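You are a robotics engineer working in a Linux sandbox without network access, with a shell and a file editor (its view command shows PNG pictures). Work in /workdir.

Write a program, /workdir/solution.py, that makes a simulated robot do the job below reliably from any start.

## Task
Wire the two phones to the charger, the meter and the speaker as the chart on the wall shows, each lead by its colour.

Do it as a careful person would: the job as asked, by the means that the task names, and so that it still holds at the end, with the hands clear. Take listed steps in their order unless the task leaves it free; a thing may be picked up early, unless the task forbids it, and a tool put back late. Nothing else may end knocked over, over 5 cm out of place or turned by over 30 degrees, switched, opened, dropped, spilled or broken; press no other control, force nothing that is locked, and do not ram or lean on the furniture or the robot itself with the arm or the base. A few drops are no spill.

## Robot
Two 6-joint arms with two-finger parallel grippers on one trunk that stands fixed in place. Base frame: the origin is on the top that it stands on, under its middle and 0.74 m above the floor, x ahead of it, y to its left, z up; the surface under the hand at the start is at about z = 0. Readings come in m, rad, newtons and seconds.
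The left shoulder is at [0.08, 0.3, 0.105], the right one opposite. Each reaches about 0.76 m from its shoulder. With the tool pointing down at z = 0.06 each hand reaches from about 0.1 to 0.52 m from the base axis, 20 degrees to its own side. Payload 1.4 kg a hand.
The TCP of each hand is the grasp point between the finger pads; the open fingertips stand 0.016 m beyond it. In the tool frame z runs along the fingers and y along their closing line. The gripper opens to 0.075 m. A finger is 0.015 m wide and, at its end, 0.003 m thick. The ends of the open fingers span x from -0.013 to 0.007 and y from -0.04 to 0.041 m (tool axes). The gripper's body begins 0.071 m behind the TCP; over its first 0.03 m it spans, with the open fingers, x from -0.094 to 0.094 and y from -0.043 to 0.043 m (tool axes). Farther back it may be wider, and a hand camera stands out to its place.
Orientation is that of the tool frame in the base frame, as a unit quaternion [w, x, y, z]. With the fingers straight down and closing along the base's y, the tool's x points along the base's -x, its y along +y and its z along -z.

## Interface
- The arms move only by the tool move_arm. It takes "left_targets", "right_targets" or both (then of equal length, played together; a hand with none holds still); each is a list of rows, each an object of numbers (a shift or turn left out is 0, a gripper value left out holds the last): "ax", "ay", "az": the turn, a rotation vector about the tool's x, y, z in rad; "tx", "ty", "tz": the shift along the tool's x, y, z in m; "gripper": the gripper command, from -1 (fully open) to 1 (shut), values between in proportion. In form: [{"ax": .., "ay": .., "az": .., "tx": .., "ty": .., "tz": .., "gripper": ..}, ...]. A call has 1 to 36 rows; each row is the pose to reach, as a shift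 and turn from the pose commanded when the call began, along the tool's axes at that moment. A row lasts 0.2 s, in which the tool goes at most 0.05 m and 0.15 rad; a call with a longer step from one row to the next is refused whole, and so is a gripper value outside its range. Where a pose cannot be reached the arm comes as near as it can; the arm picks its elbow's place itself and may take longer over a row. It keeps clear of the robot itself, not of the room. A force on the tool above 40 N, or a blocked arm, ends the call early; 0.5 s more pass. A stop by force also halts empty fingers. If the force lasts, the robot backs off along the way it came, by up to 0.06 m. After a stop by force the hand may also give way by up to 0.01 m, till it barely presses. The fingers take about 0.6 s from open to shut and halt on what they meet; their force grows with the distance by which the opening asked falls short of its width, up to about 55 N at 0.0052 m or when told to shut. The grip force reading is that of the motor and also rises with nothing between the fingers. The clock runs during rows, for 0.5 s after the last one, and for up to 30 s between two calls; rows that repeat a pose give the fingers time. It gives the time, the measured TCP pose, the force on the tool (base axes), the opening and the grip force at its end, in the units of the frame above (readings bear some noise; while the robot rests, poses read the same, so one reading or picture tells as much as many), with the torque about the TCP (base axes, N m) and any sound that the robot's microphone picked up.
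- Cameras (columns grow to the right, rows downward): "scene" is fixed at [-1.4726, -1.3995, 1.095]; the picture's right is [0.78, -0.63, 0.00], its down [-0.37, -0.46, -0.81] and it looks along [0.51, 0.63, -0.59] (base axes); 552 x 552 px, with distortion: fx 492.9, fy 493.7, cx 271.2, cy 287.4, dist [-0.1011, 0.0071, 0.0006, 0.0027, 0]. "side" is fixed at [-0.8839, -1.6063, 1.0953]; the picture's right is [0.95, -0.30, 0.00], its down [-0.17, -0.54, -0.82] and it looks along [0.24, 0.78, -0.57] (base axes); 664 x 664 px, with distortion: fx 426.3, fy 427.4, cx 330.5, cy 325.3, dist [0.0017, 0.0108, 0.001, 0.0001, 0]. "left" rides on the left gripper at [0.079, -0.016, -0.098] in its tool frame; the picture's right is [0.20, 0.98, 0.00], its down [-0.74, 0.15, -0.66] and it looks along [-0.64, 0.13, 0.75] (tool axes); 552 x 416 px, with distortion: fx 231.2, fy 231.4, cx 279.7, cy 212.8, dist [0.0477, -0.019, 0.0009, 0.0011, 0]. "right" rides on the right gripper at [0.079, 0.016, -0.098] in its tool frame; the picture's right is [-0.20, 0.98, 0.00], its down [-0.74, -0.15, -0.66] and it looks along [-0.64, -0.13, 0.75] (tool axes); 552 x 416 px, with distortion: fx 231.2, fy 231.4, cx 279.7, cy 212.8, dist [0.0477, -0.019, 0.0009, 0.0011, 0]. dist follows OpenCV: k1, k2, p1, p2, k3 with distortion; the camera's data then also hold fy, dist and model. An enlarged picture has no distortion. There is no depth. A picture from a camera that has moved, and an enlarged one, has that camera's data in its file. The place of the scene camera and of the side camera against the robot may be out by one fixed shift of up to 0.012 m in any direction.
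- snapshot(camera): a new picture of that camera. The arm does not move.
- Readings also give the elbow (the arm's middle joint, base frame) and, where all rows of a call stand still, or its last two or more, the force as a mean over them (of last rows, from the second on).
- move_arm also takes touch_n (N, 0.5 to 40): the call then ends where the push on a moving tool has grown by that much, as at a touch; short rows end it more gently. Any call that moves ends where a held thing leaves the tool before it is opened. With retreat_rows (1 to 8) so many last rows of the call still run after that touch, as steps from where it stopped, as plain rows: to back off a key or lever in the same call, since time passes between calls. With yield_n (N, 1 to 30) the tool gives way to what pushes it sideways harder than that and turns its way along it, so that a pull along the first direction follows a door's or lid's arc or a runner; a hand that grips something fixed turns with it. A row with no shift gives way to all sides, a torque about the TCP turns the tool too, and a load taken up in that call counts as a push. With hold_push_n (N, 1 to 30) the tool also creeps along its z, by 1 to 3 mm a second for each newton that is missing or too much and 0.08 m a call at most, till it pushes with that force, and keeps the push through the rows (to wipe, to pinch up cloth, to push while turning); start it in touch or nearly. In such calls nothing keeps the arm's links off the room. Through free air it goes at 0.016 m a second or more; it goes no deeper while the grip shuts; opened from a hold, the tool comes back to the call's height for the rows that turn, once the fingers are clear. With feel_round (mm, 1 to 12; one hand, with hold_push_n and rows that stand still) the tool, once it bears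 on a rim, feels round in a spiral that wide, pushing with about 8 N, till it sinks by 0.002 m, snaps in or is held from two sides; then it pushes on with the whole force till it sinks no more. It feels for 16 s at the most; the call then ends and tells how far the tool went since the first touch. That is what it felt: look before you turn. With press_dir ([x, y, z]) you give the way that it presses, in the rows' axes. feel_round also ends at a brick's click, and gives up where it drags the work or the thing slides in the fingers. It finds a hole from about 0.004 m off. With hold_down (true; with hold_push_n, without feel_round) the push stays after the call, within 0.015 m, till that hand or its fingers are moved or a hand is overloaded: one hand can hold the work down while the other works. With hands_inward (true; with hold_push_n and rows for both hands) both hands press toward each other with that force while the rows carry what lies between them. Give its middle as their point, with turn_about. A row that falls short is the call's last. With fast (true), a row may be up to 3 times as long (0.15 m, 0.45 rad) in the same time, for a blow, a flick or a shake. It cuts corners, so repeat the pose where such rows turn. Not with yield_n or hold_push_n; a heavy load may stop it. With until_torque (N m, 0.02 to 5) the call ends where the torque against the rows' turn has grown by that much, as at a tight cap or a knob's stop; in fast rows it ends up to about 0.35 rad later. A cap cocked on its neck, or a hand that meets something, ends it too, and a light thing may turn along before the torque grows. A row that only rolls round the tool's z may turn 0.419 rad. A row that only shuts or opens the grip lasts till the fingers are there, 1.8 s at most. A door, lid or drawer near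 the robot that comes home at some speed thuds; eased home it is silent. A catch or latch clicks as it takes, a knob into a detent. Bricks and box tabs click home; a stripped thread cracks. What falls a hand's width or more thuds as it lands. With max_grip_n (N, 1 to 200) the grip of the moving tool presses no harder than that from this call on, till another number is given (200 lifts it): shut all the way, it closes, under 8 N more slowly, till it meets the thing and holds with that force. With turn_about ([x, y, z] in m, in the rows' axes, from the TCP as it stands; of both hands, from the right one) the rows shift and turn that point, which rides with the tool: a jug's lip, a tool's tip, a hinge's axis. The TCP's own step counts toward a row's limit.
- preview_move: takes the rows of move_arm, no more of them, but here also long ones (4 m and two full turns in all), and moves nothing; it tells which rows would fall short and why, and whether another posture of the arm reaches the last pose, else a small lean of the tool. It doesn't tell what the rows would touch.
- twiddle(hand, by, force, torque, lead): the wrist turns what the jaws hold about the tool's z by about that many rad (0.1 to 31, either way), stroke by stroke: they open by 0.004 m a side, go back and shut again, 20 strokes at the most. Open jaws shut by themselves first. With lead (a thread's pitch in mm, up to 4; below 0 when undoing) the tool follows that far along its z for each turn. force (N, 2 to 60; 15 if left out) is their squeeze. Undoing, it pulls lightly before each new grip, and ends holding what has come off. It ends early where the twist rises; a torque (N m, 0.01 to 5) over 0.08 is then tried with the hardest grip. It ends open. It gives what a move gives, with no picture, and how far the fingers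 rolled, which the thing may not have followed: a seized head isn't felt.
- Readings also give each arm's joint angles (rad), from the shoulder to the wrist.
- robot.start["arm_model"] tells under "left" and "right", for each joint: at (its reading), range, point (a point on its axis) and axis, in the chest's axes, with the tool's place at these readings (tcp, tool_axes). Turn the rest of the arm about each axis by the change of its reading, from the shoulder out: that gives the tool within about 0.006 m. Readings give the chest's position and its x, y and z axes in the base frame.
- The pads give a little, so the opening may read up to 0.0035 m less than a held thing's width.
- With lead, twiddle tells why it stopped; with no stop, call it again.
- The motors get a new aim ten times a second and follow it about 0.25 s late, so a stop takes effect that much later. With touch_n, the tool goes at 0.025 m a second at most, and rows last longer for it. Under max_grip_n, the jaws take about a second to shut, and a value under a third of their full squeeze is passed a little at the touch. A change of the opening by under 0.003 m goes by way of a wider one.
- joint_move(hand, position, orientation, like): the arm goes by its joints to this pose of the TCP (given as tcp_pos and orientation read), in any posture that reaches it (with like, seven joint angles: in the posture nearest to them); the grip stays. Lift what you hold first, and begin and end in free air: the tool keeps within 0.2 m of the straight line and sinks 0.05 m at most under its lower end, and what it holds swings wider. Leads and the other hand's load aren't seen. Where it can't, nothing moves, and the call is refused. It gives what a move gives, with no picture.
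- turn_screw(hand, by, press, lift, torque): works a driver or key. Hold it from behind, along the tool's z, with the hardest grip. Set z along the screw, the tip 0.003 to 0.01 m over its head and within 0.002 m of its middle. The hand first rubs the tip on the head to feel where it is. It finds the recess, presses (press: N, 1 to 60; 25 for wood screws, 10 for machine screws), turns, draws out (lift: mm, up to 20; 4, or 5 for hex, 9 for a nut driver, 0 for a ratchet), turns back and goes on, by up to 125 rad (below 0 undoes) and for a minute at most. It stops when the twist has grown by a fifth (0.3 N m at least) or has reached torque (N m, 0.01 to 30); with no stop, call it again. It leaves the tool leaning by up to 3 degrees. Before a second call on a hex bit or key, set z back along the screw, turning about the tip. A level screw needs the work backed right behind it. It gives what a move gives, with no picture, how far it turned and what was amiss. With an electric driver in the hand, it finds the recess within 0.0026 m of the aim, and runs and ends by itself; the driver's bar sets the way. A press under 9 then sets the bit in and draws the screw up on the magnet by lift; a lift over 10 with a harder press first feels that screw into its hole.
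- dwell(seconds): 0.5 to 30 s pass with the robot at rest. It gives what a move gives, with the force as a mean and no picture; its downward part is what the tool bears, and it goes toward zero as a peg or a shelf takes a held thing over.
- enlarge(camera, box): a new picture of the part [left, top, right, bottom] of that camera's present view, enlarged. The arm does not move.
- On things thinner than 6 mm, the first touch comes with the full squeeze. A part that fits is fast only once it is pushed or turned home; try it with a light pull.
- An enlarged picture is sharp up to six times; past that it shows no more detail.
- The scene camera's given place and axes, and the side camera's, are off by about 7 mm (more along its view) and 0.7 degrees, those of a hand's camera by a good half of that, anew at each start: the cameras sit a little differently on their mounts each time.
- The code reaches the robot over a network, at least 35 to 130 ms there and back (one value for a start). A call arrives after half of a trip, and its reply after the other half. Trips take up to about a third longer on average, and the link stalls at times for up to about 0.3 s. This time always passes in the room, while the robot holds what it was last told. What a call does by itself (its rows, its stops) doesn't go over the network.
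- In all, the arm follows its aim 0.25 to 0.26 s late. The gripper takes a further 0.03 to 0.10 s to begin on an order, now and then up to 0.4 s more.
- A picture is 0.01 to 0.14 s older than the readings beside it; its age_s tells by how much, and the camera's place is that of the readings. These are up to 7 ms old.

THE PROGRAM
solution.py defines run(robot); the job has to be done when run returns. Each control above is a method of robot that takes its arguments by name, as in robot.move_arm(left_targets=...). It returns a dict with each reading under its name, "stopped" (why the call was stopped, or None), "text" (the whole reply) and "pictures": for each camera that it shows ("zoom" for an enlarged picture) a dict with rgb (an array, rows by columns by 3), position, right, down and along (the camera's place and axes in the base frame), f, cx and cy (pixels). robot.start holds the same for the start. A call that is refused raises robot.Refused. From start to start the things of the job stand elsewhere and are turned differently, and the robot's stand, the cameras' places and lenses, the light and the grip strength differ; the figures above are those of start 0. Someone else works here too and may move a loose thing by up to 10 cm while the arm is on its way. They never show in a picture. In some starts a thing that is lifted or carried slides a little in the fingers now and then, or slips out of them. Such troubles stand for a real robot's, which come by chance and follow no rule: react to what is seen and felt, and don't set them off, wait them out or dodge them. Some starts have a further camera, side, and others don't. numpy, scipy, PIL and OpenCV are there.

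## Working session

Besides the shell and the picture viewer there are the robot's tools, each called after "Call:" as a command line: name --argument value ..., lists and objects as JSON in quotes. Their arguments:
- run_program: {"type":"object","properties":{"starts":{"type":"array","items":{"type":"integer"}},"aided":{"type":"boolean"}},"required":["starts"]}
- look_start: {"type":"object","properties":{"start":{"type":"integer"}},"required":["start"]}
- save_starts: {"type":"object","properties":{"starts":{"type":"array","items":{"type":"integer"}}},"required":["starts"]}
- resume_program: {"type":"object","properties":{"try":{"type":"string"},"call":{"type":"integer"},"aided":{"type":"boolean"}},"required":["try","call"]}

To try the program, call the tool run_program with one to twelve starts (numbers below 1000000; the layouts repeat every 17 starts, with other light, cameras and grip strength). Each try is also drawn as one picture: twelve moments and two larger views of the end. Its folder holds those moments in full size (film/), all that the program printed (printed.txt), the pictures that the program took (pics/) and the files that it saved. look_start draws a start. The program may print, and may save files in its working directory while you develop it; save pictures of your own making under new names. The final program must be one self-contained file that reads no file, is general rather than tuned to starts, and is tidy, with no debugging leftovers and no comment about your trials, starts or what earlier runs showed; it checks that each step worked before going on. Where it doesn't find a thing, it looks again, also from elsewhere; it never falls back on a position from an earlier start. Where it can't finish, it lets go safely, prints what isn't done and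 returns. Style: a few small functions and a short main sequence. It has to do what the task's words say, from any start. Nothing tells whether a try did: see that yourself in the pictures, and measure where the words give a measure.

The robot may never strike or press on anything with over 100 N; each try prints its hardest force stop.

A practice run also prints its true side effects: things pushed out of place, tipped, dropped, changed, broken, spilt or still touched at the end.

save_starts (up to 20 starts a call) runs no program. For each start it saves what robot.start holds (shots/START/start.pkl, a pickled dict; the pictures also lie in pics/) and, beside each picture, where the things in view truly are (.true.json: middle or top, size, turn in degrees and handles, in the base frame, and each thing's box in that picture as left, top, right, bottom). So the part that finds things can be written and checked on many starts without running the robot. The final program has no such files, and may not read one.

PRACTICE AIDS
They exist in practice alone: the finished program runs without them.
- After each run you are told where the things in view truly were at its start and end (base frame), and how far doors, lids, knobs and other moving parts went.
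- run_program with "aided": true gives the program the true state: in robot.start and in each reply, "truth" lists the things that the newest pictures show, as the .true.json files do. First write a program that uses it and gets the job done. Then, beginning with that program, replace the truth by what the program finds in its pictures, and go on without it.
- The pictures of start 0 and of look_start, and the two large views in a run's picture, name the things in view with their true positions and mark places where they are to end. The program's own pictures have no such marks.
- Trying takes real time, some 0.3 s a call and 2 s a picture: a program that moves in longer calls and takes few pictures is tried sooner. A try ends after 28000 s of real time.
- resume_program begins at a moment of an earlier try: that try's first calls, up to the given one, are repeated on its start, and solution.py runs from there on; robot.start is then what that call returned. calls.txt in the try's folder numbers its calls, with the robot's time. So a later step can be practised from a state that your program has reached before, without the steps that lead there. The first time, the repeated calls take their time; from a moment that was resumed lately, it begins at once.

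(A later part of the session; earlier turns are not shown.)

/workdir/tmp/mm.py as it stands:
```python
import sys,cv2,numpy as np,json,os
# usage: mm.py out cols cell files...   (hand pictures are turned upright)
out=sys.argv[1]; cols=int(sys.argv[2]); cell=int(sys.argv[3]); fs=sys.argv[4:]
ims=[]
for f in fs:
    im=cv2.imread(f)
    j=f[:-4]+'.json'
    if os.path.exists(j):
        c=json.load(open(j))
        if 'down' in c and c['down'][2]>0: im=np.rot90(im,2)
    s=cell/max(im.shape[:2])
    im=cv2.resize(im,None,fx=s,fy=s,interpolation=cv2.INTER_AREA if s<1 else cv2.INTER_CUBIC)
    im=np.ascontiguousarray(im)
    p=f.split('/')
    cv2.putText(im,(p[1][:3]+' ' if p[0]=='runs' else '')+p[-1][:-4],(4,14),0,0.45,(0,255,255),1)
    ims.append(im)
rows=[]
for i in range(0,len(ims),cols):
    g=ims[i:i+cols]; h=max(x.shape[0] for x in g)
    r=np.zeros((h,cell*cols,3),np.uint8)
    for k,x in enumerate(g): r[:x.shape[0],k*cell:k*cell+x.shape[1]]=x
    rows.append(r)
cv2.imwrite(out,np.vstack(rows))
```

```bash
cd /workdir; grep -v "  shelf 0 0\.[6-9]" runs/013_start0/printed.txt | cut -c1-170 | head -90
```

```text
[14] right eye [ 75.04  16.83 -88.14] shelf [448.15   1.57   0.58] 6
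[29] left eye [ 80.26 -16.13 -95.66] shelf [470.06   1.47   3.89] 6
[34] blue []
[34] purple []
[34] orange [[ -96.   50.    5.]
 [-118.   98.    5.]]
[34] black [[-88. 180.   5.]]
[34] red [[-66. -20.   5.]
 [-50. -70.   5.]]
[37] blue [[ -90. -246.    5.]
 [ -96. -300.    5.]]
[37] purple [[-172.  -90.    5.]
 [-174.  -38.    5.]]
[37] orange [[-112.   98.    5.]
 [ -96.   48.    5.]]
[37] black [[-92. 180.   5.]]
[37] red [[-68. -18.   5.]
 [-50. -68.   5.]]
[39] blue [[ -88. -250.    5.]
 [ -96. -302.    5.]
 [ -92. -558.    5.]
 [ -78. -578.    5.]]
[39] purple []
[39] orange []
[39] black [[-100. -478.    5.]
 [ -38. -582.    5.]
 [ -48. -560.    5.]
 [ -84. -540.    5.]]
[39] red [[-66. -18.   5.]
 [-50. -70.   5.]]
[41]  spot blue 1.0 [-87.2 -304.3 5.0 | 0.0 0.0 -10.0]
[42]   examine blue (13, 8) [-84.5 -306.5 5.0 | 1.3 -1.1 -10.4] 0.56
[42]   examine blue (8, 13) [-87.5 -308.0 6.3 | 4.7 0.7 -10.5] 0.48
[42]   examine blue (16, 9) [-83.3 -305.3 2.7 | 0.2 1.3 -10.3] 0.98
[42]   examine blue (9, 16) [-88.9 -301.8 9.0 | -8.4 -0.8 -10.2] 0.48
[42]  spot blue 0.99 [-77.2 -252.3 5.0 | 0.0 0.0 -10.0]
[43]   examine blue (13, 8) [-72.7 -252.0 1.0 | 3.6 0.7 -9.9] 0.94
[43]   examine blue (8, 13) [-78.8 -252.8 9.4 | -28.6 0.8 -11.0] 0.67
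[43]   examine blue (16, 9) [-74.5 -250.5 3.3 | 3.9 5.8 -9.4] 0.52
[43]   examine blue (9, 16) [-79.1 -252.1 6.2 | -9.1 4.0 -9.1] 0.66
[43] PLAN blue white phone USB (13, 8) [-72.7 -252.0 1.0 | 3.6 0.7 -9.9] [('right', 40, 0), ('right', 22, 0), ('right', 5, 0)] [np.float64(0.5322625772648069)]
[45]  plug [-75.1 -252.3 0.1 | -0.1 -0.3 -10.3] [-2.3 -0.8 -1.0 | -3.6 -1.3 -0.4] 1.0
[47]  plug [-76.0 -252.6 1.6 | -0.2 -0.4 -10.6] [-0.8 -0.5 1.6 | -0.1 -0.1 -0.3] 1.0
[49]  miss [1.2 0.7 0.3 | -0.1 0.1 -0.1]
[50]  width 11.9 (13, 8)
[52]  held [-0.7 -0.7 -0.3 | 0.1 -1.0 0.1] 0.75
[55]  aim [-1.6 0.9 -1.7 | 0.1 -0.5 0.0]
[57]  aim [-0.2 0.7 0.4 | 0.0 -0.2 -0.1]
[59]  aim [0.0 -1.1 -0.8 | -0.3 0.0 0.2]
[61]  aim [0.8 0.6 0.9 | 0.1 0.0 0.1]
[63]  aim [-0.4 -0.2 0.3 | 0.1 -0.2 -0.0]
[65]   push 0 [1.2 0.3 -0.1 | -0.1 0.1 0.0] [-2.5 -0.5 -0.2] 
[67]   push 2 [3.3 0.5 -0.1 | -0.4 0.2 -0.0] [-1.7  1.9  0.2] 
[69]   push 4.5 [4.1 0.7 -0.1 | -0.2 0.3 0.3] [-3.7  0.7  1.8] 
[71]   push 7 [5.2 0.7 -0.1 | -0.4 0.3 0.2] [-7.7  1.   1.8] 
  ![72] heard: snap
[73]   push 10 [9.2 0.3 -0.1 | 0.0 -0.2 0.1] [-9.7  1.4  0.8] snap
[75]   push 0 [9.2 0.4 -0.1 | -0.5 0.2 0.2] [-1.4 -0.3  1. ] 
[79]  spot blue 1.0 [-93.6 -192.2 5.0 | 0.0 0.0 -70.0]
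[80]   examine blue (16, 9) [-91.8 -190.0 0.3 | -2.5 3.9 -71.1] 0.75
[80]   examine blue (9, 16) [-95.1 -192.1 5.3 | 0.1 13.0 -64.0] 0.67
[80] PLAN blue charger 1 (16, 9) [-91.8 -190.0 0.3 | -2.5 3.9 -71.1] [('right', 40, 0), ('left', 40, 0), ('right', 22, 0), ('right', 5, 0), ('right', 40, 3), ('right', 22
[83]  plug [-94.3 -194.3 6.0 | -0.7 -0.3 -72.6] [3.1 -4.2 5.5 | 3.6 -2.2 -1.5] 1.0
[85]  plug [-93.7 -195.3 5.7 | -1.2 -1.0 -72.8] [1.1 0.3 -0.4 | -0.0 -0.7 -0.2] 0.9
[87]  miss [1.6 0.7 1.1 | -0.1 0.2 -0.2]
[88]  width 14.7 (16, 9)
[90]  held [-0.6 0.9 -1.1 | 0.1 -1.2 -0.3] 1.0
[93]  aim [-1.4 3.1 -1.1 | 0.4 -0.2 0.5]
[95]  aim [0.3 -0.6 0.0 | 0.0 -0.0 0.0]
[97]   push 0 [1.5 -0.9 0.1 | 0.2 0.1 -0.0] [-0.6  0.1  0.4] 
[99]   push 2 [3.2 -0.4 0.1 | 0.5 0.5 -0.5] [-2.2 -0.7  0.3] 
[101]   push 4.5 [4.6 -0.2 0.1 | 0.4 0.4 -0.4] [-5.9  1.5 -0.3] 
[103]   push 7 [6.2 -0.0 0.1 | 0.5 0.4 -0.2] [-7.1 -0.2  1.4] 
  ![104] heard: snap
[105]   push 10 [11.0 0.1 0.2 | 0.4 -0.2 -0.0] [-11.    2.3   0.5] snap
[107]   push 0 [11.0 0.0 0.1 | 0.8 0.3 -0.4] [-1.5  0.2  0. ] 
[112]  spot purple 0.99 [-165.2 -33.7 5.0 | 0.0 0.0 10.0]
[113]   examine purple (16, 9) [-162.4 -36.0 1.4 | 0.7 1.0 4.0] 0.98
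[113]   examine purple (9, 16) [-169.4 -40.5 7.9 | 1.3 3.4 -1.0] 0.37
[113]   examine purple (13, 8) [-164.9 -38.4 5.4 | -1.7 1.4 -4.1] 0.34
[113]   examine purple (8, 13) [-166.9 -40.6 6.7 | 1.3 -0.4 3.7] 0.48
[113]  spot purple 0.99 [-163.0 -92.0 5.0 | 0.0 0.0 0.0]
[114]   examine purple (16, 9) [-160.9 -88.2 2.5 | -1.3 6.7 2.4] 0.51
[114]   examine purple (9, 16) [-165.4 -89.6 5.8 | 12.1 3.7 2.5] 0.59
[114]   examine purple (13, 8) [-159.0 -90.0 1.0 | -3.1 1.8 3.2] 0.95
[114]   examine purple (8, 13) [-164.8 -88.7 7.2 | 20.8 -2.1 5.1] 0.41
[114] PLAN purple pink phone USB (13, 8) [-159.0 -90.0 1.0 | -3.1 1.8 3.2] [('right', 40, 0), ('left', 40, 0), ('right', 22, 0), ('left', 22, 0), ('right', 5, 0), ('left'
[116]  plug [-159.3 -90.3 1.6 | -0.3 -0.0 3.6] [-0.3 -0.3 0.6 | 2.7 -1.9 0.4] 1.0
[118]  plug [-160.1 -89.5 3.3 | 0.3 -0.4 3.6] [-0.8 0.8 1.8 | 0.6 -0.4 -0.0] 1.0
[120]  miss [0.8 -0.1 0.2 | -0.1 -0.1 -0.0]
```

```bash
cd /workdir && grep -v "  shelf 0 0\.[6-9]\|  push [0-9]*.*\] $\| spot " runs/013_start2/printed.txt | cut -c1-150 | head -330
```

```text
[14] right eye [ 81.71  14.11 -97.84] shelf [459.36 153.76   0.23] 6
[19]   shelf 0 0.28 563 [-5.7 -8.0 -9.5 | -1.7 3.1 -0.5]
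[19]   shelf 1 0.87 548 [10.1 10.0 -0.5 | -0.8 0.7 2.3]
[29] left eye [ 71.77 -13.89 -94.92] shelf [459.27 149.37   3.1 ] 6
[34] blue []
[34] purple []
[34] orange [[-50.  40.   5.]
 [-60.  96.   5.]]
[34] black [[-82. 166.   5.]]
[34] red [[-118.  -28.    5.]]
[36] blue []
[36] purple [[ -64. -116.    5.]
 [ -90. -166.    5.]]
[36] orange [[-52.  42.   5.]
 [-60.  92.   5.]]
[36] black []
[36] red [[-118.  -26.    5.]
 [-128.  -78.    5.]]
[39] blue [[-164. -282.    5.]
 [-152. -232.    5.]
 [ -90. -558.    5.]
 [ -80. -580.    5.]]
[39] purple [[ -64. -120.    5.]
 [ -86. -168.    5.]]
[39] orange [[-50.  38.   5.]]
[39] black [[ -46. -562.    5.]
 [-100. -478.    5.]
 [ -36. -584.    5.]
 [ -86. -540.    5.]]
[39] red [[-130.  -80.    5.]
 [-116.  -30.    5.]]
[42]   examine blue (13, 8) [-150.8 -285.6 5.1 | 2.0 -1.1 -11.4] 0.58
[42]   examine blue (8, 13) [-152.9 -282.7 6.6 | 1.8 -0.1 -11.5] 0.46
[42]   examine blue (16, 9) [-149.5 -287.4 2.0 | -0.2 1.5 -11.8] 0.95
[42]   examine blue (9, 16) [-155.2 -282.0 7.4 | 4.2 4.4 4.7] 0.26
[43]   examine blue (13, 8) [-138.0 -234.5 1.0 | 2.8 1.0 -11.4] 0.97
[43]   examine blue (8, 13) [-142.8 -233.0 5.5 | -0.6 2.3 -10.8] 0.47
[43]   examine blue (16, 9) [-140.2 -236.2 2.7 | 2.6 6.3 -10.3] 0.48
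[43]   examine blue (9, 16) [-144.5 -234.4 6.3 | -9.3 4.3 -10.4] 0.62
[43] PLAN blue white phone USB (13, 8) [-138.0 -234.5 1.0 | 2.8 1.0 -11.4] [('right', 40, 0), ('left', 40, 0), ('right', 22, 0), ('left', 22, 0), ('ri
[46]  plug [-138.0 -236.5 4.7 | -1.8 -0.1 -12.2] [0.3 -1.8 3.8 | -4.5 -1.6 -0.9] 0.99
[48]  plug [-138.6 -235.4 5.5 | -1.1 -0.2 -11.9] [-0.8 0.9 0.7 | 0.8 -0.0 0.3] 0.97
[50]  miss [3.3 1.5 2.3 | -0.5 0.6 0.5]
[51]  width 11.799999999999999 (13, 8)
[53]  held [-0.3 0.7 -4.1 | 0.2 2.0 -0.3] 0.54
blue lead: the plug has shifted in the fingers
[61]   examine blue (13, 8) [-130.8 -178.0 2.1 | 1.6 0.4 -65.2] 0.65
[61]   examine blue (8, 13) [-132.7 -178.9 3.7 | 3.9 -0.4 -64.7] 0.63
[61]   examine blue (16, 9) [-129.0 -177.1 1.6 | -0.8 2.9 -64.9] 0.97
[61]   examine blue (9, 16) [-132.1 -178.7 5.7 | -4.5 4.0 -65.6] 0.8
[62]   examine blue (13, 8) [-78.3 -582.0 5.3 | 0.1 -8.5 -56.6] 0.44
[62]   examine blue (8, 13) [-80.9 -582.6 2.6 | 2.8 7.1 -57.3] 0.41
[62]   examine blue (16, 9) [-78.4 -579.7 5.7 | -6.2 -5.9 -62.2] 0.31
[62]   examine blue (9, 16) [-81.3 -583.5 4.8 | 4.1 9.7 -83.5] 0.28
[63]   examine blue (13, 8) [-78.3 -582.0 5.3 | -0.0 -8.4 -56.6] 0.44
[63]   examine blue (8, 13) [-80.1 -578.6 4.6 | -2.5 1.7 -73.7] 0.25
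[63]   examine blue (16, 9) [-78.5 -579.8 5.7 | -5.9 -6.2 -62.3] 0.31
[63]   examine blue (9, 16) [-81.2 -583.8 5.0 | 3.7 9.0 -83.4] 0.26
[66]   examine blue (13, 8) [-77.7 -583.3 5.8 | -8.0 -6.0 -65.8] 0.44
[66]   examine blue (8, 13) [-81.1 -581.0 5.1 | -1.6 -2.0 -62.1] 0.18
[66]   examine blue (16, 9) [-79.7 -581.6 6.0 | -2.9 -8.4 -59.5] 0.29
[66]   examine blue (9, 16) [-76.3 -581.8 7.0 | 3.3 -2.6 -64.8] 0.35
[67]   examine blue (13, 8) [-77.7 -583.3 5.8 | -8.1 -6.0 -65.7] 0.44
[67]   examine blue (8, 13) [-80.4 -581.0 4.8 | -1.2 -0.6 -62.1] 0.15
[67]   examine blue (16, 9) [-79.6 -581.6 5.9 | -2.9 -8.1 -59.4] 0.28
[67]   examine blue (9, 16) [-76.2 -581.7 7.0 | 2.6 -2.4 -64.9] 0.34
[70]   examine blue (13, 8) [-98.1 -552.5 5.9 | 1.7 3.2 122.0] 0.4
[70]   examine blue (8, 13) [-99.5 -553.6 9.4 | 6.3 -6.8 146.6] 0.28
[70]   examine blue (16, 9) [-98.2 -549.8 8.5 | -0.6 -11.3 128.3] 0.3
[70]   examine blue (9, 16) [-102.9 -551.1 8.8 | -1.4 -3.2 148.9] 0.25
[71]   examine blue (13, 8) [-98.5 -553.6 5.8 | -1.3 -4.6 138.7] 0.22
[71]   examine blue (8, 13) [-98.6 -552.5 9.3 | 4.8 -8.2 142.7] 0.26
[71]   examine blue (16, 9) [-98.2 -550.0 8.4 | 0.0 -10.8 128.5] 0.28
[71]   examine blue (9, 16) [-102.9 -551.2 8.9 | -0.5 -3.5 149.0] 0.26
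[74]   examine blue (13, 8) [-88.3 72.0 3.7 | -0.0 0.5 19.8] 0.96
[74]   examine blue (8, 13) [-89.0 68.9 7.3 | -13.6 -2.1 19.1] 0.54
[74]   examine blue (16, 9) [-89.7 73.8 3.5 | 3.1 0.9 29.5] 0.29
[74]   examine blue (9, 16) [-86.4 70.1 6.9 | 10.4 3.7 20.2] 0.47
[74] PLAN blue white phone USB (13, 8) [-88.3 72.0 3.7 | -0.0 0.5 19.8] [('left', 40, 0), ('left', 22, 0), ('left', 5, 0)] [np.float64(0.6165639268341
[77]  plug [-88.9 73.5 1.6 | -0.2 1.0 19.0] [0.0 1.6 -2.1 | -0.0 0.5 -0.8] 0.99
[79]  plug [-89.2 73.5 1.2 | -0.2 -0.6 19.2] [-0.4 0.1 -0.4 | -0.3 -1.5 0.2] 0.97
[81]  miss [0.5 -0.6 1.6 | -0.0 0.4 -0.1]
[82]  width 11.700000000000001 (13, 8)
[84]  held [1.5 0.7 -2.3 | -0.2 1.3 -0.2] 0.67
[87]  aim [-1.6 -0.1 -2.6 | 0.2 0.4 0.0]
[89]  aim [-0.5 -0.0 -0.8 | -0.3 -0.2 -0.3]
[91]  aim [0.3 0.6 0.5 | 0.2 0.1 0.3]
  ![100] heard: snap
[101]   push 10 [9.5 0.1 0.5 | -0.1 -0.3 0.3] [-7.6 -0.5 -1.5] snap
[108]   examine blue (16, 9) [-129.3 -177.1 1.7 | 1.6 2.1 -64.7] 0.98
[108]   examine blue (9, 16) [-133.2 -177.8 7.2 | 0.8 2.2 -64.7] 0.4
[108] PLAN blue charger 1 (16, 9) [-129.3 -177.1 1.7 | 1.6 2.1 -64.7] [('left', 40, 0), ('left', 22, 0), ('right', 5, 0), ('left', 5, 0), ('right', 40
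[110]  plug [-131.1 -179.0 5.0 | 0.2 1.8 -65.0] [0.8 -2.4 3.3 | -1.0 -0.9 -0.3] 1.0
[112]  plug [-129.2 -180.2 3.8 | 0.5 0.7 -65.0] [2.0 1.2 -1.1 | 0.8 -0.8 0.1] 0.84
[114]  miss [1.5 -0.5 0.5 | -0.1 0.2 0.3]
[115]  width 15.0 (16, 9)
[117]  held [-2.4 0.8 -1.3 | -0.5 1.1 -0.6] 0.97
[120]  aim [0.6 1.6 -1.7 | 0.1 0.3 0.6]
[122]  aim [0.5 -0.6 1.0 | -0.0 -0.1 -0.2]
[124]  aim [-0.6 -1.0 -0.3 | 0.2 -0.0 -0.2]
[126]  aim [-0.2 1.0 0.7 | 0.0 -0.2 0.0]
[128]  aim [0.6 0.3 -0.3 | -0.1 0.1 0.4]
  ![137] heard: snap
[138]   push 10 [9.7 0.1 -0.0 | -0.1 0.1 0.3] [-8.1 -0.1 -0.9] snap
[145]   examine purple (16, 9) [-74.0 -173.9 2.8 | 3.1 5.2 -26.3] 0.51
[145]   examine purple (9, 16) [-77.6 -171.0 6.5 | -10.0 5.8 -26.2] 0.6
[145]   examine purple (13, 8) [-72.0 -172.8 1.7 | 3.2 0.2 -27.1] 0.97
[145]   examine purple (8, 13) [-78.4 -174.0 6.5 | 1.2 2.0 -38.5] 0.25
[146]   examine purple (16, 9) [-50.8 -123.5 2.6 | 1.3 0.4 -23.4] 0.99
[146]   examine purple (9, 16) [-56.9 -123.8 9.7 | -28.4 4.1 -24.3] 0.6
[146]   examine purple (13, 8) [-53.0 -125.2 5.2 | 0.6 -1.4 -23.9] 0.6
[146]   examine purple (8, 13) [-54.0 -120.5 6.5 | -2.5 3.7 -21.7] 0.54
[146] PLAN purple pink phone USB (13, 8) [-72.0 -172.8 1.7 | 3.2 0.2 -27.1] [('right', 40, 0), ('left', 40, 0), ('right', 22, 0), ('left', 22, 0), ('r
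[149]  plug [-72.8 -172.9 2.7 | 0.5 -0.2 -27.2] [-0.7 -0.4 1.0 | -2.5 -1.0 -0.1] 1.0
[151]  plug [-72.8 -173.7 3.0 | 0.2 -0.5 -27.4] [0.4 -0.7 0.3 | -0.2 -0.4 -0.2] 0.82
[153]  miss [0.6 0.7 0.8 | 0.1 -0.1 -0.1]
[154]  width 11.6 (13, 8)
[156]  held [0.6 -0.5 -1.5 | 0.2 1.3 0.3] 0.65
[157]   shelf 0 0.54 93 [-0.1 1.6 -0.3 | -0.2 -0.4 -0.2]
[157]   shelf 1 0.54 93 [-0.1 1.6 -0.3 | -0.2 -0.4 -0.2]
[157]   shelf 2 0.53 93 [-0.1 1.5 -0.4 | -0.2 -0.4 -0.2]
purple lead: the socket is not to be seen
[165]   examine purple (16, 9) [-84.6 -268.2 2.8 | -1.6 5.7 -16.4] 0.48
[165]   examine purple (9, 16) [-83.4 -265.0 7.7 | 4.1 -0.5 -15.0] 0.6
[165]   examine purple (13, 8) [-82.9 -267.5 1.7 | -1.2 1.4 -15.6] 0.98
[165]   examine purple (8, 13) [-86.9 -264.3 7.1 | 28.5 -1.0 -16.6] 0.65
[166]   examine purple (16, 9) [-52.9 -129.6 2.9 | -1.4 1.0 18.7] 0.99
[166]   examine purple (9, 16) [-61.1 -126.6 8.8 | -2.1 0.1 36.6] 0.27
[166]   examine purple (13, 8) [-54.7 -128.3 5.4 | 0.1 -1.5 19.0] 0.59
[166]   examine purple (8, 13) [-58.2 -126.5 6.7 | -4.7 -1.6 19.3] 0.49
[166] PLAN purple pink phone USB (13, 8) [-82.9 -267.5 1.7 | -1.2 1.4 -15.6] [('right', 40, 0), ('left', 40, 0), ('right', 22, 0), ('left', 22, 0), ('
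[169]  plug [-84.1 -268.2 1.4 | -0.1 0.7 -14.8] [-0.9 -1.0 -0.3 | 1.2 -0.6 0.8] 0.99
[171]  plug [-84.0 -268.4 2.4 | 0.2 -0.5 -15.0] [0.1 -0.2 1.0 | 0.5 -1.1 -0.2] 1.0
[173]  miss [-0.3 -0.2 0.9 | 0.2 0.0 -0.0]
[174]  width 11.9 (13, 8)
[176]  held [0.8 -0.5 -1.1 | 0.2 0.6 0.2] 0.63
purple lead: the plug has shifted in the fingers
[183]   examine purple (16, 9) [-85.2 -265.8 3.0 | -0.6 5.9 -9.7] 0.52
[183]   examine purple (9, 16) [-89.2 -263.0 6.2 | 12.4 2.0 -10.3] 0.58
[183]   examine purple (13, 8) [-83.6 -264.8 1.7 | -1.5 1.2 -9.6] 0.99
[183]   examine purple (8, 13) [-88.4 -261.4 8.9 | 7.6 -9.8 -6.7] 0.36
[184]   examine purple (16, 9) [-60.7 -137.5 3.9 | -1.0 2.1 19.4] 0.91
[184]   examine purple (9, 16) [-67.3 -137.1 8.2 | -7.2 -2.1 19.6] 0.45
[184]   examine purple (13, 8) [-60.5 -139.0 5.1 | -3.4 -1.8 19.0] 0.55
[184]   examine purple (8, 13) [-65.0 -135.1 6.3 | -2.3 0.3 19.6] 0.43
[184] PLAN purple pink phone USB (13, 8) [-83.6 -264.8 1.7 | -1.5 1.2 -9.6] [('right', 40, 0), ('left', 40, 0), ('right', 22, 0), ('left', 22, 0), ('r
[186]  plug [-84.3 -266.1 1.1 | -0.5 0.4 -9.5] [-0.5 -1.4 -0.6 | 1.0 -0.8 0.1] 0.98
[188]  plug [-85.0 -265.2 2.2 | 0.2 -0.5 -9.3] [-0.9 0.7 1.0 | 0.8 -0.8 0.2] 1.0
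[190]  miss [-0.1 -0.2 0.9 | 0.2 0.4 -0.1]
[191]  width 11.799999999999999 (13, 8)
[193]  held [1.0 -0.4 -0.9 | 0.2 0.3 0.5] 0.61
purple lead: the plug has shifted in the fingers
[200]   examine purple (16, 9) [-65.7 -142.9 3.6 | -0.6 1.3 20.9] 0.95
[200]   examine purple (9, 16) [-70.7 -147.4 8.9 | 8.2 -0.3 20.9] 0.45
[200]   examine purple (13, 8) [-65.6 -144.5 5.0 | 0.4 -0.6 20.9] 0.57
[200]   examine purple (8, 13) [-67.6 -147.5 6.4 | 2.9 0.6 20.8] 0.48
[201]   examine purple (16, 9) [-85.7 -261.2 2.4 | -2.4 6.0 -5.7] 0.49
[201]   examine purple (9, 16) [-90.1 -261.6 6.2 | 11.0 2.6 -5.6] 0.56
[201]   examine purple (13, 8) [-84.9 -263.0 1.9 | -2.6 1.8 -4.9] 0.99
[201]   examine purple (8, 13) [-89.6 -259.7 9.2 | 4.8 -11.0 -1.2] 0.4
[201] PLAN purple pink phone USB (13, 8) [-84.9 -263.0 1.9 | -2.6 1.8 -4.9] [('right', 40, 0), ('left', 40, 0), ('right', 22, 0), ('left', 22, 0), ('r
[203]  plug [-85.6 -264.2 1.3 | -0.7 0.7 -4.6] [-0.5 -1.3 -0.7 | 1.9 -1.0 0.3] 0.99
[205]  plug [-86.0 -263.7 2.2 | 0.1 -0.5 -4.7] [-0.5 0.5 1.0 | 0.9 -1.2 -0.1] 1.0
[207]  miss [0.9 -1.0 0.2 | 0.0 0.0 0.1]
[208]  width 11.9 (13, 8)
[210]  held [-1.2 -0.4 -1.8 | 0.4 2.7 0.3] 0.72
[213]   shelf 0 0.59 103 [-0.2 1.1 -1.0 | -0.4 0.0 -0.2]
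[213]   shelf 1 0.59 103 [-0.2 1.1 -1.0 | -0.4 0.0 -0.2]
[213]   shelf 2 0.59 103 [-0.1 1.1 -1.0 | -0.4 0.0 -0.2]
purple lead: the socket is not to be seen
[220]   examine purple (16, 9) [-70.8 -148.1 3.3 | -0.6 1.5 21.7] 0.94
[220]   examine purple (9, 16) [-75.7 -152.7 8.1 | 6.7 1.6 21.4] 0.48
[220]   examine purple (13, 8) [-70.8 -149.7 4.8 | 0.7 0.3 21.7] 0.57
[220]   examine purple (8, 13) [-72.9 -152.7 6.3 | 3.1 1.8 21.6] 0.48
[221]   examine purple (16, 9) [-88.5 -265.2 2.1 | -2.1 5.5 -5.1] 0.51
[221]   examine purple (9, 16) [-89.0 -265.3 8.7 | 9.9 -2.9 -3.1] 0.59
[221]   examine purple (13, 8) [-87.7 -267.0 1.7 | -2.2 1.4 -4.3] 1.0
[221]   examine purple (8, 13) [-91.6 -262.5 7.7 | -0.6 -2.2 8.0] 0.22
[221] PLAN purple pink phone USB (13, 8) [-87.7 -267.0 1.7 | -2.2 1.4 -4.3] [('right', 40, 0), ('left', 40, 0), ('right', 22, 0), ('left', 22, 0), ('r
[223]  plug [-88.7 -268.1 1.2 | -0.6 0.6 -4.1] [-0.8 -1.1 -0.6 | 1.6 -0.8 0.2] 0.99
[225]  plug [-89.1 -267.3 2.3 | 0.2 -0.6 -4.1] [-0.5 0.8 1.1 | 0.9 -1.1 0.1] 1.0
[227]  miss [0.0 0.1 1.1 | -0.1 0.1 0.1]
[228]  width 11.9 (13, 8)
[230]  held [0.5 -0.5 -2.8 | 0.2 3.6 0.3] 0.64
purple lead: the plug has shifted in the fingers
[238]   examine orange (16, 9) [-45.2 95.4 3.8 | -0.3 1.2 6.7] 1.0
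[238]   examine orange (9, 16) [-51.1 97.1 8.7 | -6.5 -0.7 7.0] 0.47
[238]   examine orange (13, 8) [-45.8 93.8 5.7 | -1.7 -2.5 6.3] 0.59
[238]   examine orange (8, 13) [-48.8 98.5 6.5 | -2.7 0.6 6.9] 0.47
[239]   examine orange (16, 9) [-39.7 43.4 3.1 | -2.9 5.0 5.7] 0.51
[239]   examine orange (9, 16) [-44.3 42.2 7.8 | 11.9 1.4 6.3] 0.6
[239]   examine orange (13, 8) [-38.8 41.9 3.1 | -1.3 0.7 6.4] 1.0
[239]   examine orange (8, 13) [-44.1 45.5 8.0 | 0.2 0.1 19.0] 0.28
[239] PLAN orange meter IN (13, 8) [-38.8 41.9 3.1 | -1.3 0.7 6.4] [('left', 40, 0), ('left', 22, 0)] [np.float64(0.7453720791958256)]
[241]  plug [-39.7 41.8 1.8 | -0.1 0.0 6.3] [-0.9 0.0 -1.3 | 1.1 -0.7 -0.1] 0.99
[243]  plug [-39.1 41.4 2.4 | -0.2 -0.6 6.4] [0.6 -0.5 0.6 | -0.1 -0.6 0.1] 0.99
[245]  miss [0.0 -0.2 0.9 | -0.1 0.1 0.0]
[246]  width 11.6 (13, 8)
[248]  held [0.2 0.5 -0.8 | -0.4 -0.2 -0.4] 0.84
[251]  aim [-1.7 -0.9 -0.5 | 0.2 -0.2 -0.3]
[253]  aim [-0.8 0.1 -0.0 | -0.2 -0.3 0.3]
  ![262] heard: snap
[263]   push 10 [8.4 -0.2 0.5 | 0.0 0.0 0.3] [-9.3  0.8 -1. ] snap
[270]   examine orange (16, 9) [-35.8 95.6 3.9 | -2.8 0.3 52.4] 0.93
[270]   examine orange (9, 16) [-39.4 96.1 10.6 | 23.7 11.9 51.9] 0.55
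[270] PLAN orange charger 2 (16, 9) [-35.8 95.6 3.9 | -2.8 0.3 52.4] [('left', 22, 0)] []
[270] STAGE [-90.0 -82.0 4.5 | 0.0 0.0 0.0] left 22 0
[272]  plug [-36.5 96.4 3.7 | -0.4 0.4 53.1] [0.2 1.1 -0.2 | 2.1 -0.9 0.7] 0.79
[274]  plug [-37.4 95.5 2.8 | 0.3 0.2 52.9] [-1.3 0.2 -0.9 | 0.5 -0.5 -0.2] 0.79
[276]  miss [5.2 -0.1 5.3 | -0.1 1.1 0.5]
[277]  width 15.100000000000001 (16, 9)
[284]   examine orange (16, 9) [-85.3 -88.3 6.0 | 9.0 -3.2 -28.4] 0.67
[284]   examine orange (9, 16) [-86.5 -89.4 11.2 | -28.0 7.8 -26.9] 0.45
[284] PLAN orange charger 2 (16, 9) [-85.3 -88.3 6.0 | 9.0 -3.2 -28.4] [('right', 40, 0), ('left', 40, 0), ('right', 22, 0), ('left', 22, 0), ('left',
[286]  plug [-86.2 -88.2 5.6 | 17.1 3.1 -23.6] [-0.8 -0.4 -0.2 | 6.4 8.4 3.9] 0.54
orange lead: the plug is no longer where it was
[291]   examine orange (16, 9) [-85.3 -88.4 5.8 | 9.1 -2.9 -28.4] 0.68
[291]   examine orange (9, 16) [-86.5 -89.4 11.2 | -28.0 7.9 -26.9] 0.45
[291] PLAN orange charger 2 (16, 9) [-85.3 -88.4 5.8 | 9.1 -2.9 -28.4] [('right', 40, 0), ('left', 40, 0), ('right', 22, 0), ('left', 22, 0), ('left',
[293]  plug [-86.3 -88.3 5.7 | 17.1 3.5 -23.5] [-0.9 -0.4 -0.0 | 6.2 8.5 4.0] 0.53
orange lead: the plug is no longer where it was
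[298]   examine orange (16, 9) [-85.4 -88.2 5.8 | 9.1 -2.7 -28.3] 0.69
[298]   examine orange (9, 16) [-90.6 -89.3 9.4 | 0.3 -2.0 -28.7] 0.29
[298] PLAN orange charger 2 (16, 9) [-85.4 -88.2 5.8 | 9.1 -2.7 -28.3] [('right', 40, 0), ('left', 40, 0), ('right', 22, 0), ('left', 22, 0), ('left',
[300]  plug [-85.9 -88.1 6.1 | 17.0 3.1 -23.6] [-0.5 -0.1 0.3 | 6.3 7.9 3.9] 0.54
orange lead: the plug is no longer where it was
[305]   shelf 0 0.57 60 [-1.3 1.3 -0.4 | -0.3 0.0 0.4]
[305]   shelf 1 0.57 60 [-1.3 1.3 -0.4 | -0.3 0.0 0.4]
[305]   shelf 2 0.57 60 [-1.3 1.3 -0.4 | -0.3 0.0 0.4]
[306]   examine black (10, 10) [-41.8 -569.6 5.4 | 1.3 -0.5 -16.6] 0.24
[307]   examine black (10, 10) [-86.1 -541.0 5.8 | 3.1 -3.2 138.1] 0.14
[308]   examine black (10, 10) [-119.8 -545.0 6.3 | -8.1 2.3 -170.7] 0.24
[309]   examine black (10, 10) [-149.1 -578.3 5.3 | -1.1 -1.1 -129.2] 0.23
[312]   examine black (10, 10) [-134.9 -610.9 3.0 | 3.7 5.2 -80.8] 0.22
[313]   examine black (10, 10) [-71.0 -580.2 7.1 | 5.5 3.8 126.4] 0.38
[314]   examine black (10, 10) [-93.0 -532.3 5.6 | 1.1 2.6 127.4] 0.17
[315]   examine black (10, 10) [-40.7 -566.1 4.2 | 1.1 -1.1 -13.3] 0.19
[318]   examine black (10, 10) [-88.0 -535.0 6.3 | 2.5 -0.7 127.2] 0.21
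[319]   examine black (10, 10) [-112.6 -474.1 4.7 | 1.1 -0.0 -178.1] 0.42
[320]   examine black (10, 10) [-42.9 -569.8 3.9 | 1.4 2.4 -22.4] 0.25
[321]   examine black (10, 10) [-130.9 -609.9 2.8 | 2.0 7.1 -70.7] 0.2
[324]   examine black (10, 10) [-109.4 -468.5 4.8 | -5.3 -2.3 147.5] 0.34
[325]   examine black (10, 10) [-32.3 -592.6 2.5 | 1.8 1.5 -61.3] 0.42
[326]   examine black (10, 10) [-37.7 -572.5 5.6 | -1.9 1.3 -38.2] 0.21
[330]   examine black (10, 10) [-40.2 -571.5 6.0 | -1.3 -3.4 -18.8] 0.3
[331]   examine black (10, 10) [-113.8 -470.3 5.5 | -2.2 0.5 168.1] 0.45
[332]   examine black (10, 10) [-159.1 -598.6 5.6 | -3.5 -1.1 -104.9] 0.3
[337]   examine black (10, 10) [-73.8 161.6 4.2 | 2.2 -0.3 -23.1] 0.69
[338]   examine black (10, 10) [-47.6 214.3 1.2 | -1.0 1.2 -22.8] 0.91
[338] PLAN black white phone jack (10, 10) [-73.8 161.6 4.2 | 2.2 -0.3 -23.1] [('left', 40, 0), ('left', 22, 0)] [np.float64(0.5758482522694277)]
[340]  plug [-74.7 161.7 2.6 | 3.6 2.5 -25.4] [-0.9 -0.4 -1.6 | 0.7 3.0 -2.3] 0.79
[342]  plug [-69.0 159.5 0.6 | 0.2 -1.5 -25.5] [6.2 0.4 -1.7 | -2.4 -4.6 -0.0] 0.8
[344]  miss [3.1 -0.2 1.9 | 0.2 0.3 -0.1]
[345]  width 8.6 (10, 10)
[348]  held [-3.5 1.3 -2.6 | 0.1 -0.9 0.1] 0.71
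[352]  aim [-1.2 1.3 -0.5 | -0.2 0.6 0.4]
[354]  aim [0.3 -0.7 -0.3 | 0.0 0.0 -0.5]
[356]  aim [-1.1 -0.3 0.9 | 0.3 -0.2 0.2]
[358]  aim [0.5 -0.1 0.5 | -0.2 0.2 0.3]
[386]  held [-1.8 1.5 -3.2 | 0.2 2.6 0.1] 0.5
black lead: the plug has shifted in the fingers
[393]   examine black (10, 10) [-94.0 93.5 2.8 | -0.9 1.8 -7.2] 0.62
[394]   examine black (10, 10) [-53.8 207.3 3.4 | -2.4 2.2 14.4] 0.79
[394] PLAN black white phone jack (10, 10) [-94.0 93.5 2.8 | -0.9 1.8 -7.2] [('left', 40, 0), ('left', 22, 0), ('left', 5, 0)] [np.float64(0.451057065
[396]  plug [-93.4 93.9 0.5 | 4.5 -0.9 -5.9] [0.6 0.5 -2.3 | 5.5 -2.4 1.4] 0.87
[398]  plug [-90.6 93.1 1.8 | 7.8 -0.8 -4.8] [2.9 -0.4 1.3 | 3.3 0.3 1.1] 0.47
black lead: the plug is no longer where it was
[403]   examine black (10, 10) [-94.6 93.6 4.1 | -5.7 2.9 -6.8] 0.78
[404]   examine black (10, 10) [-53.2 208.5 2.3 | 7.6 3.9 14.9] 0.76
[404] PLAN black white phone jack (10, 10) [-94.6 93.6 4.1 | -5.7 2.9 -6.8] [('left', 40, 0), ('left', 22, 0), ('left', 5, 0)] [np.float64(0.453223235
[406]  plug [-90.9 93.0 -2.2 | -0.9 -4.1 -6.5] [4.0 0.4 -6.1 | 5.2 -6.7 0.0] 0.72
[408]  plug [-87.2 92.4 0.6 | 0.6 -4.0 -6.9] [3.9 -0.2 2.6 | 1.4 0.1 -0.4] 0.66
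[410]  miss [3.0 0.4 2.6 | 0.1 0.5 -0.2]
[411]  width 9.0 (10, 10)
[414]  held [-2.1 1.7 -2.5 | 0.1 1.9 0.0] 0.5
black lead: the plug has shifted in the fingers
[421]   examine black (10, 10) [-96.6 98.2 3.8 | 0.2 2.3 -3.1] 0.6
[422]   examine black (10, 10) [-59.4 205.3 2.7 | 6.7 3.1 15.2] 0.81
[425]   examine black (10, 10) [-95.3 96.1 2.0 | -2.7 1.2 -3.2] 0.83
[425] PLAN black white phone jack (10, 10) [-95.3 96.1 2.0 | -2.7 1.2 -3.2] [('left', 40, 0), ('left', 22, 0), ('left', 5, 0)] [np.float64(0.446415780
[427]  plug [-93.1 96.8 -2.4 | -0.3 -6.1 -3.3] [2.3 1.0 -4.3 | 2.6 -7.2 -0.2] 0.93
[429]  plug [-91.2 98.2 -0.8 | 0.8 -5.7 -0.4] [1.9 1.5 1.3 | 1.3 0.4 2.8] 0.44
black lead: the plug is no longer where it was
[434]   examine black (10, 10) [-96.3 97.8 3.3 | 0.7 2.4 -3.1] 0.62
[437]   examine black (10, 10) [-62.2 204.4 5.6 | 1.3 -0.3 15.2] 0.85
[437] PLAN black white phone jack (10, 10) [-96.3 97.8 3.3 | 0.7 2.4 -3.1] [('left', 40, 0), ('left', 22, 0), ('left', 5, 0)] [np.float64(0.4464177659
[439]  plug [-95.8 97.0 0.9 | 6.1 0.0 -2.7] [0.7 -0.8 -2.4 | 5.5 -2.2 0.6] 0.83
[441]  plug [-92.8 97.3 3.1 | 8.2 -0.6 -1.6] [3.0 0.7 2.2 | 2.1 -0.5 1.1] 0.55
black lead: the plug is no longer where it was
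[446]   examine red (11, 11) [-113.5 -82.5 4.0 | -0.3 1.7 -12.6] 0.96
[447]   examine red (11, 11) [-103.3 -29.5 3.9 | 1.1 0.7 -12.3] 0.88
[447] PLAN red speaker 5 V (11, 11) [-103.3 -29.5 3.9 | 1.1 0.7 -12.3] [('right', 40, 0), ('left', 40, 0), ('left', 22, 0), ('left', 5, 0)] [-1.0, np.
[449]  plug [-104.2 -29.9 3.4 | -0.1 1.2 -12.3] [-0.7 -0.6 -0.5 | -1.2 0.4 -0.0] 0.96
[451]  plug [-104.1 -31.3 4.3 | -0.5 -0.1 -12.7] [0.4 -1.4 1.0 | -0.3 -1.3 -0.5] 0.78
[453]  miss [-0.0 0.7 0.8 | -0.0 0.4 -0.1]
[454]  width 9.9 (11, 11)
[456]  held [1.0 0.7 -1.1 | -0.1 -0.0 -0.3] 0.65
red lead: the plug has shifted in the fingers
[463]   examine red (11, 11) [-91.9 -90.8 3.3 | 2.1 -0.9 -70.5] 1.0
[464]   examine red (11, 11) [-84.4 209.6 4.8 | -15.3 0.7 26.7] 0.86
[464] PLAN red speaker 5 V (11, 11) [-84.4 209.6 4.8 | -15.3 0.7 26.7] [('left', 40, 0), ('left', 22, 0)] [np.float64(0.5171600888534424)]
[466]  plug [-86.2 209.2 5.5 | -16.5 0.8 26.2] [-1.8 0.3 0.6 | -1.1 0.5 -0.5] 0.99
[468]  plug [-85.8 209.1 5.9 | -16.7 0.2 26.4] [0.2 -0.4 0.3 | -0.4 -0.6 0.0] 0.94
[470]  miss [0.5 0.3 0.7 | 0.0 0.2 0.2]
[471]  width 9.799999999999999 (11, 11)
[473]  held [0.7 0.9 -1.3 | 1.0 -1.0 -0.0] 0.43
red lead: the plug has shifted in the fingers
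[480]   examine red (11, 11) [-127.3 216.6 3.9 | -1.3 3.7 35.1] 0.95
[481]   examine red (11, 11) [-93.2 -75.7 3.3 | 2.0 0.9 -65.7] 0.95
[481] PLAN red speaker 5 V (11, 11) [-127.3 216.6 3.9 | -1.3 3.7 35.1] [('left', 40, 0), ('left', 22, 0), ('left', 5, 0)] [np.float64(0.40914173890891
[483]  plug [-128.0 219.1 3.0 | 4.0 5.9 34.9] [1.0 2.5 -0.8 | 5.6 0.5 -0.0] 0.8
[485]  plug [-127.4 219.1 4.2 | 4.5 4.9 35.5] [0.3 -0.2 1.2 | 0.1 -1.1 0.6] 0.63
[487]  miss [3.5 2.1 0.2 | -0.1 0.9 0.4]
[488]  width 9.799999999999999 (11, 11)
[490]  held [-2.2 1.0 -3.8 | 0.1 -0.1 0.1] 0.68
[493]  aim [-5.4 2.4 -5.0 | 0.1 0.6 -0.1]
[495]  aim [1.0 -2.1 1.4 | -0.3 -0.1 -0.2]
[497]  aim [1.3 -0.6 1.7 | -0.1 -0.6 -0.1]
[499]  aim [-0.0 0.5 -0.4 | -0.1 -0.1 -0.4]
  ![508] heard: snap
[509]   push 10 [12.3 0.6 0.1 | 0.0 -1.2 0.4] [-10.1   0.8   0.2] snap
[516]   examine red (11, 11) [-102.9 -62.1 4.5 | 2.2 -1.2 -67.0] 0.77
[516] PLAN red charger 5 V (11, 11) [-102.9 -62.1 4.5 | 2.2 -1.2 -67.0] [('left', 40, 0), ('left', 22, 0), ('left', 5, 0)] [np.float64(0.7545014192279
[518]  plug [-105.7 -64.9 4.4 | -0.8 -0.1 -68.3] [1.5 -3.7 0.1 | -2.9 -0.7 -1.2] 0.66
[520]  plug [-103.5 -64.3 4.2 | -1.1 -0.5 -68.3] [0.3 2.3 -0.2 | -0.0 -0.4 -0.0] 0.61
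[522]  miss [10.6 -3.5 2.3 | 0.9 2.0 -0.9]
[523]  width 9.9 (11, 11)
[525]  held [-0.5 -0.1 -0.7 | 0.3 -0.4 0.0] 0.11
red lead: the plug has shifted in the fingers
[532]   examine red (11, 11) [-89.6 2.1 4.0 | -9.4 8.8 6.2] 0.86
```

```bash
cd /workdir && grep "heard\|!\[" runs/013_start2/printed.txt | head -20; R=runs/013_start2; python3 tmp/mm.py tmp/a.png 4 345 runs/013_start0/d052_held.jpg runs/013_start0/d123_held.jpg $R/d053_held.jpg $R/d084_held.jpg $R/d156_held.jpg $R/d193_held.jpg $R/d230_held.jpg $R/d248_held.jpg $R/d348_held.jpg $R/d386_held.jpg $R/d414_held.jpg $R/d456_held.jpg $R/d473_held.jpg $R/d490_held.jpg $R/d525_held.jpg $R/d541_held.jpg
```

```text
  ![100] heard: snap
  ![137] heard: snap
  ![262] heard: snap
  ![508] heard: snap
```

View /workdir/tmp/a.png

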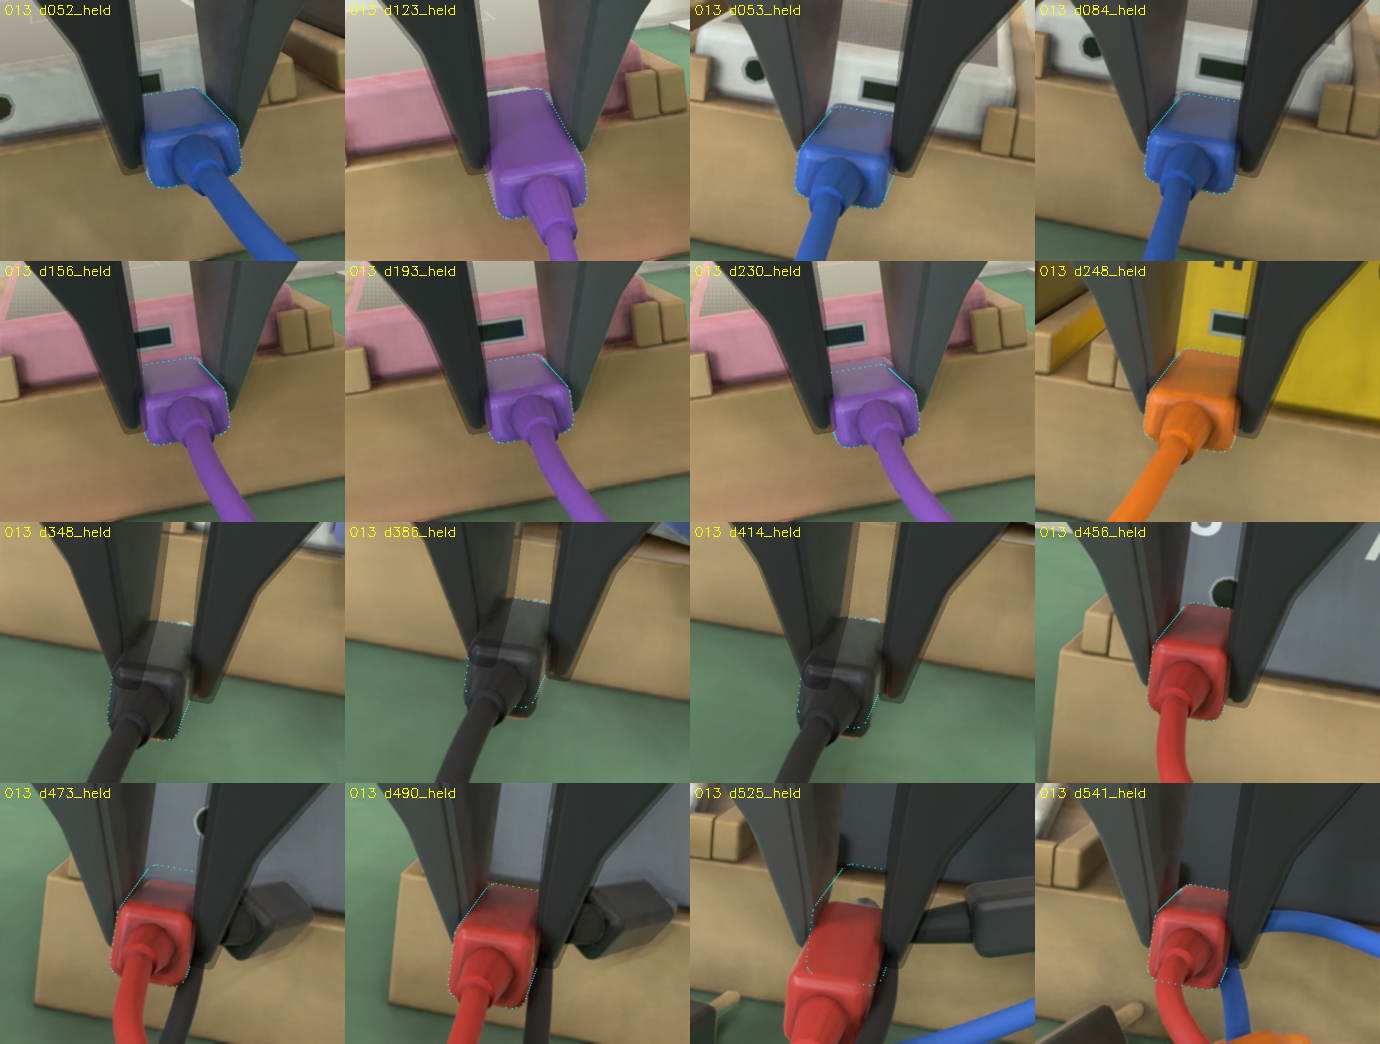

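```bash
cd /workdir && R=runs/013_start2; ls $R | grep "over\|end\|survey\|chart\|noshelf" | tr '\n' ' '; python3 tmp/mm.py tmp/a.png 3 460 $R/d036_survey.jpg $R/d060_over.jpg $R/d144_over.jpg $R/d237_over.jpg $R/d269_over.jpg $R/d283_over.jpg $R/d445_over.jpg $R/d479_over.jpg $R/d515_over.jpg
```

```text
d031_chart.jpg d032_chart.jpg d034_survey.jpg d036_survey.jpg d039_survey.jpg d041_over.jpg d060_over.jpg d065_over.jpg d069_over.jpg d073_over.jpg d107_over.jpg d144_over.jpg d157_noshelf.jpg d164_over.jpg d182_over.jpg d199_over.jpg d213_noshelf.jpg d219_over.jpg d237_over.jpg d269_over.jpg d283_over.jpg d290_over.jpg d297_over.jpg d305_noshelf.jpg d305_over.jpg d311_over.jpg d317_over.jpg d323_over.jpg d329_over.jpg d336_over.jpg d392_over.jpg d402_over.jpg d420_over.jpg d424_over.jpg d433_over.jpg d436_over.jpg d445_over.jpg d462_over.jpg d479_over.jpg d515_over.jpg d531_over.jpg d542_noshelf.jpg d548_end.jpg d550_end.jpg 
```

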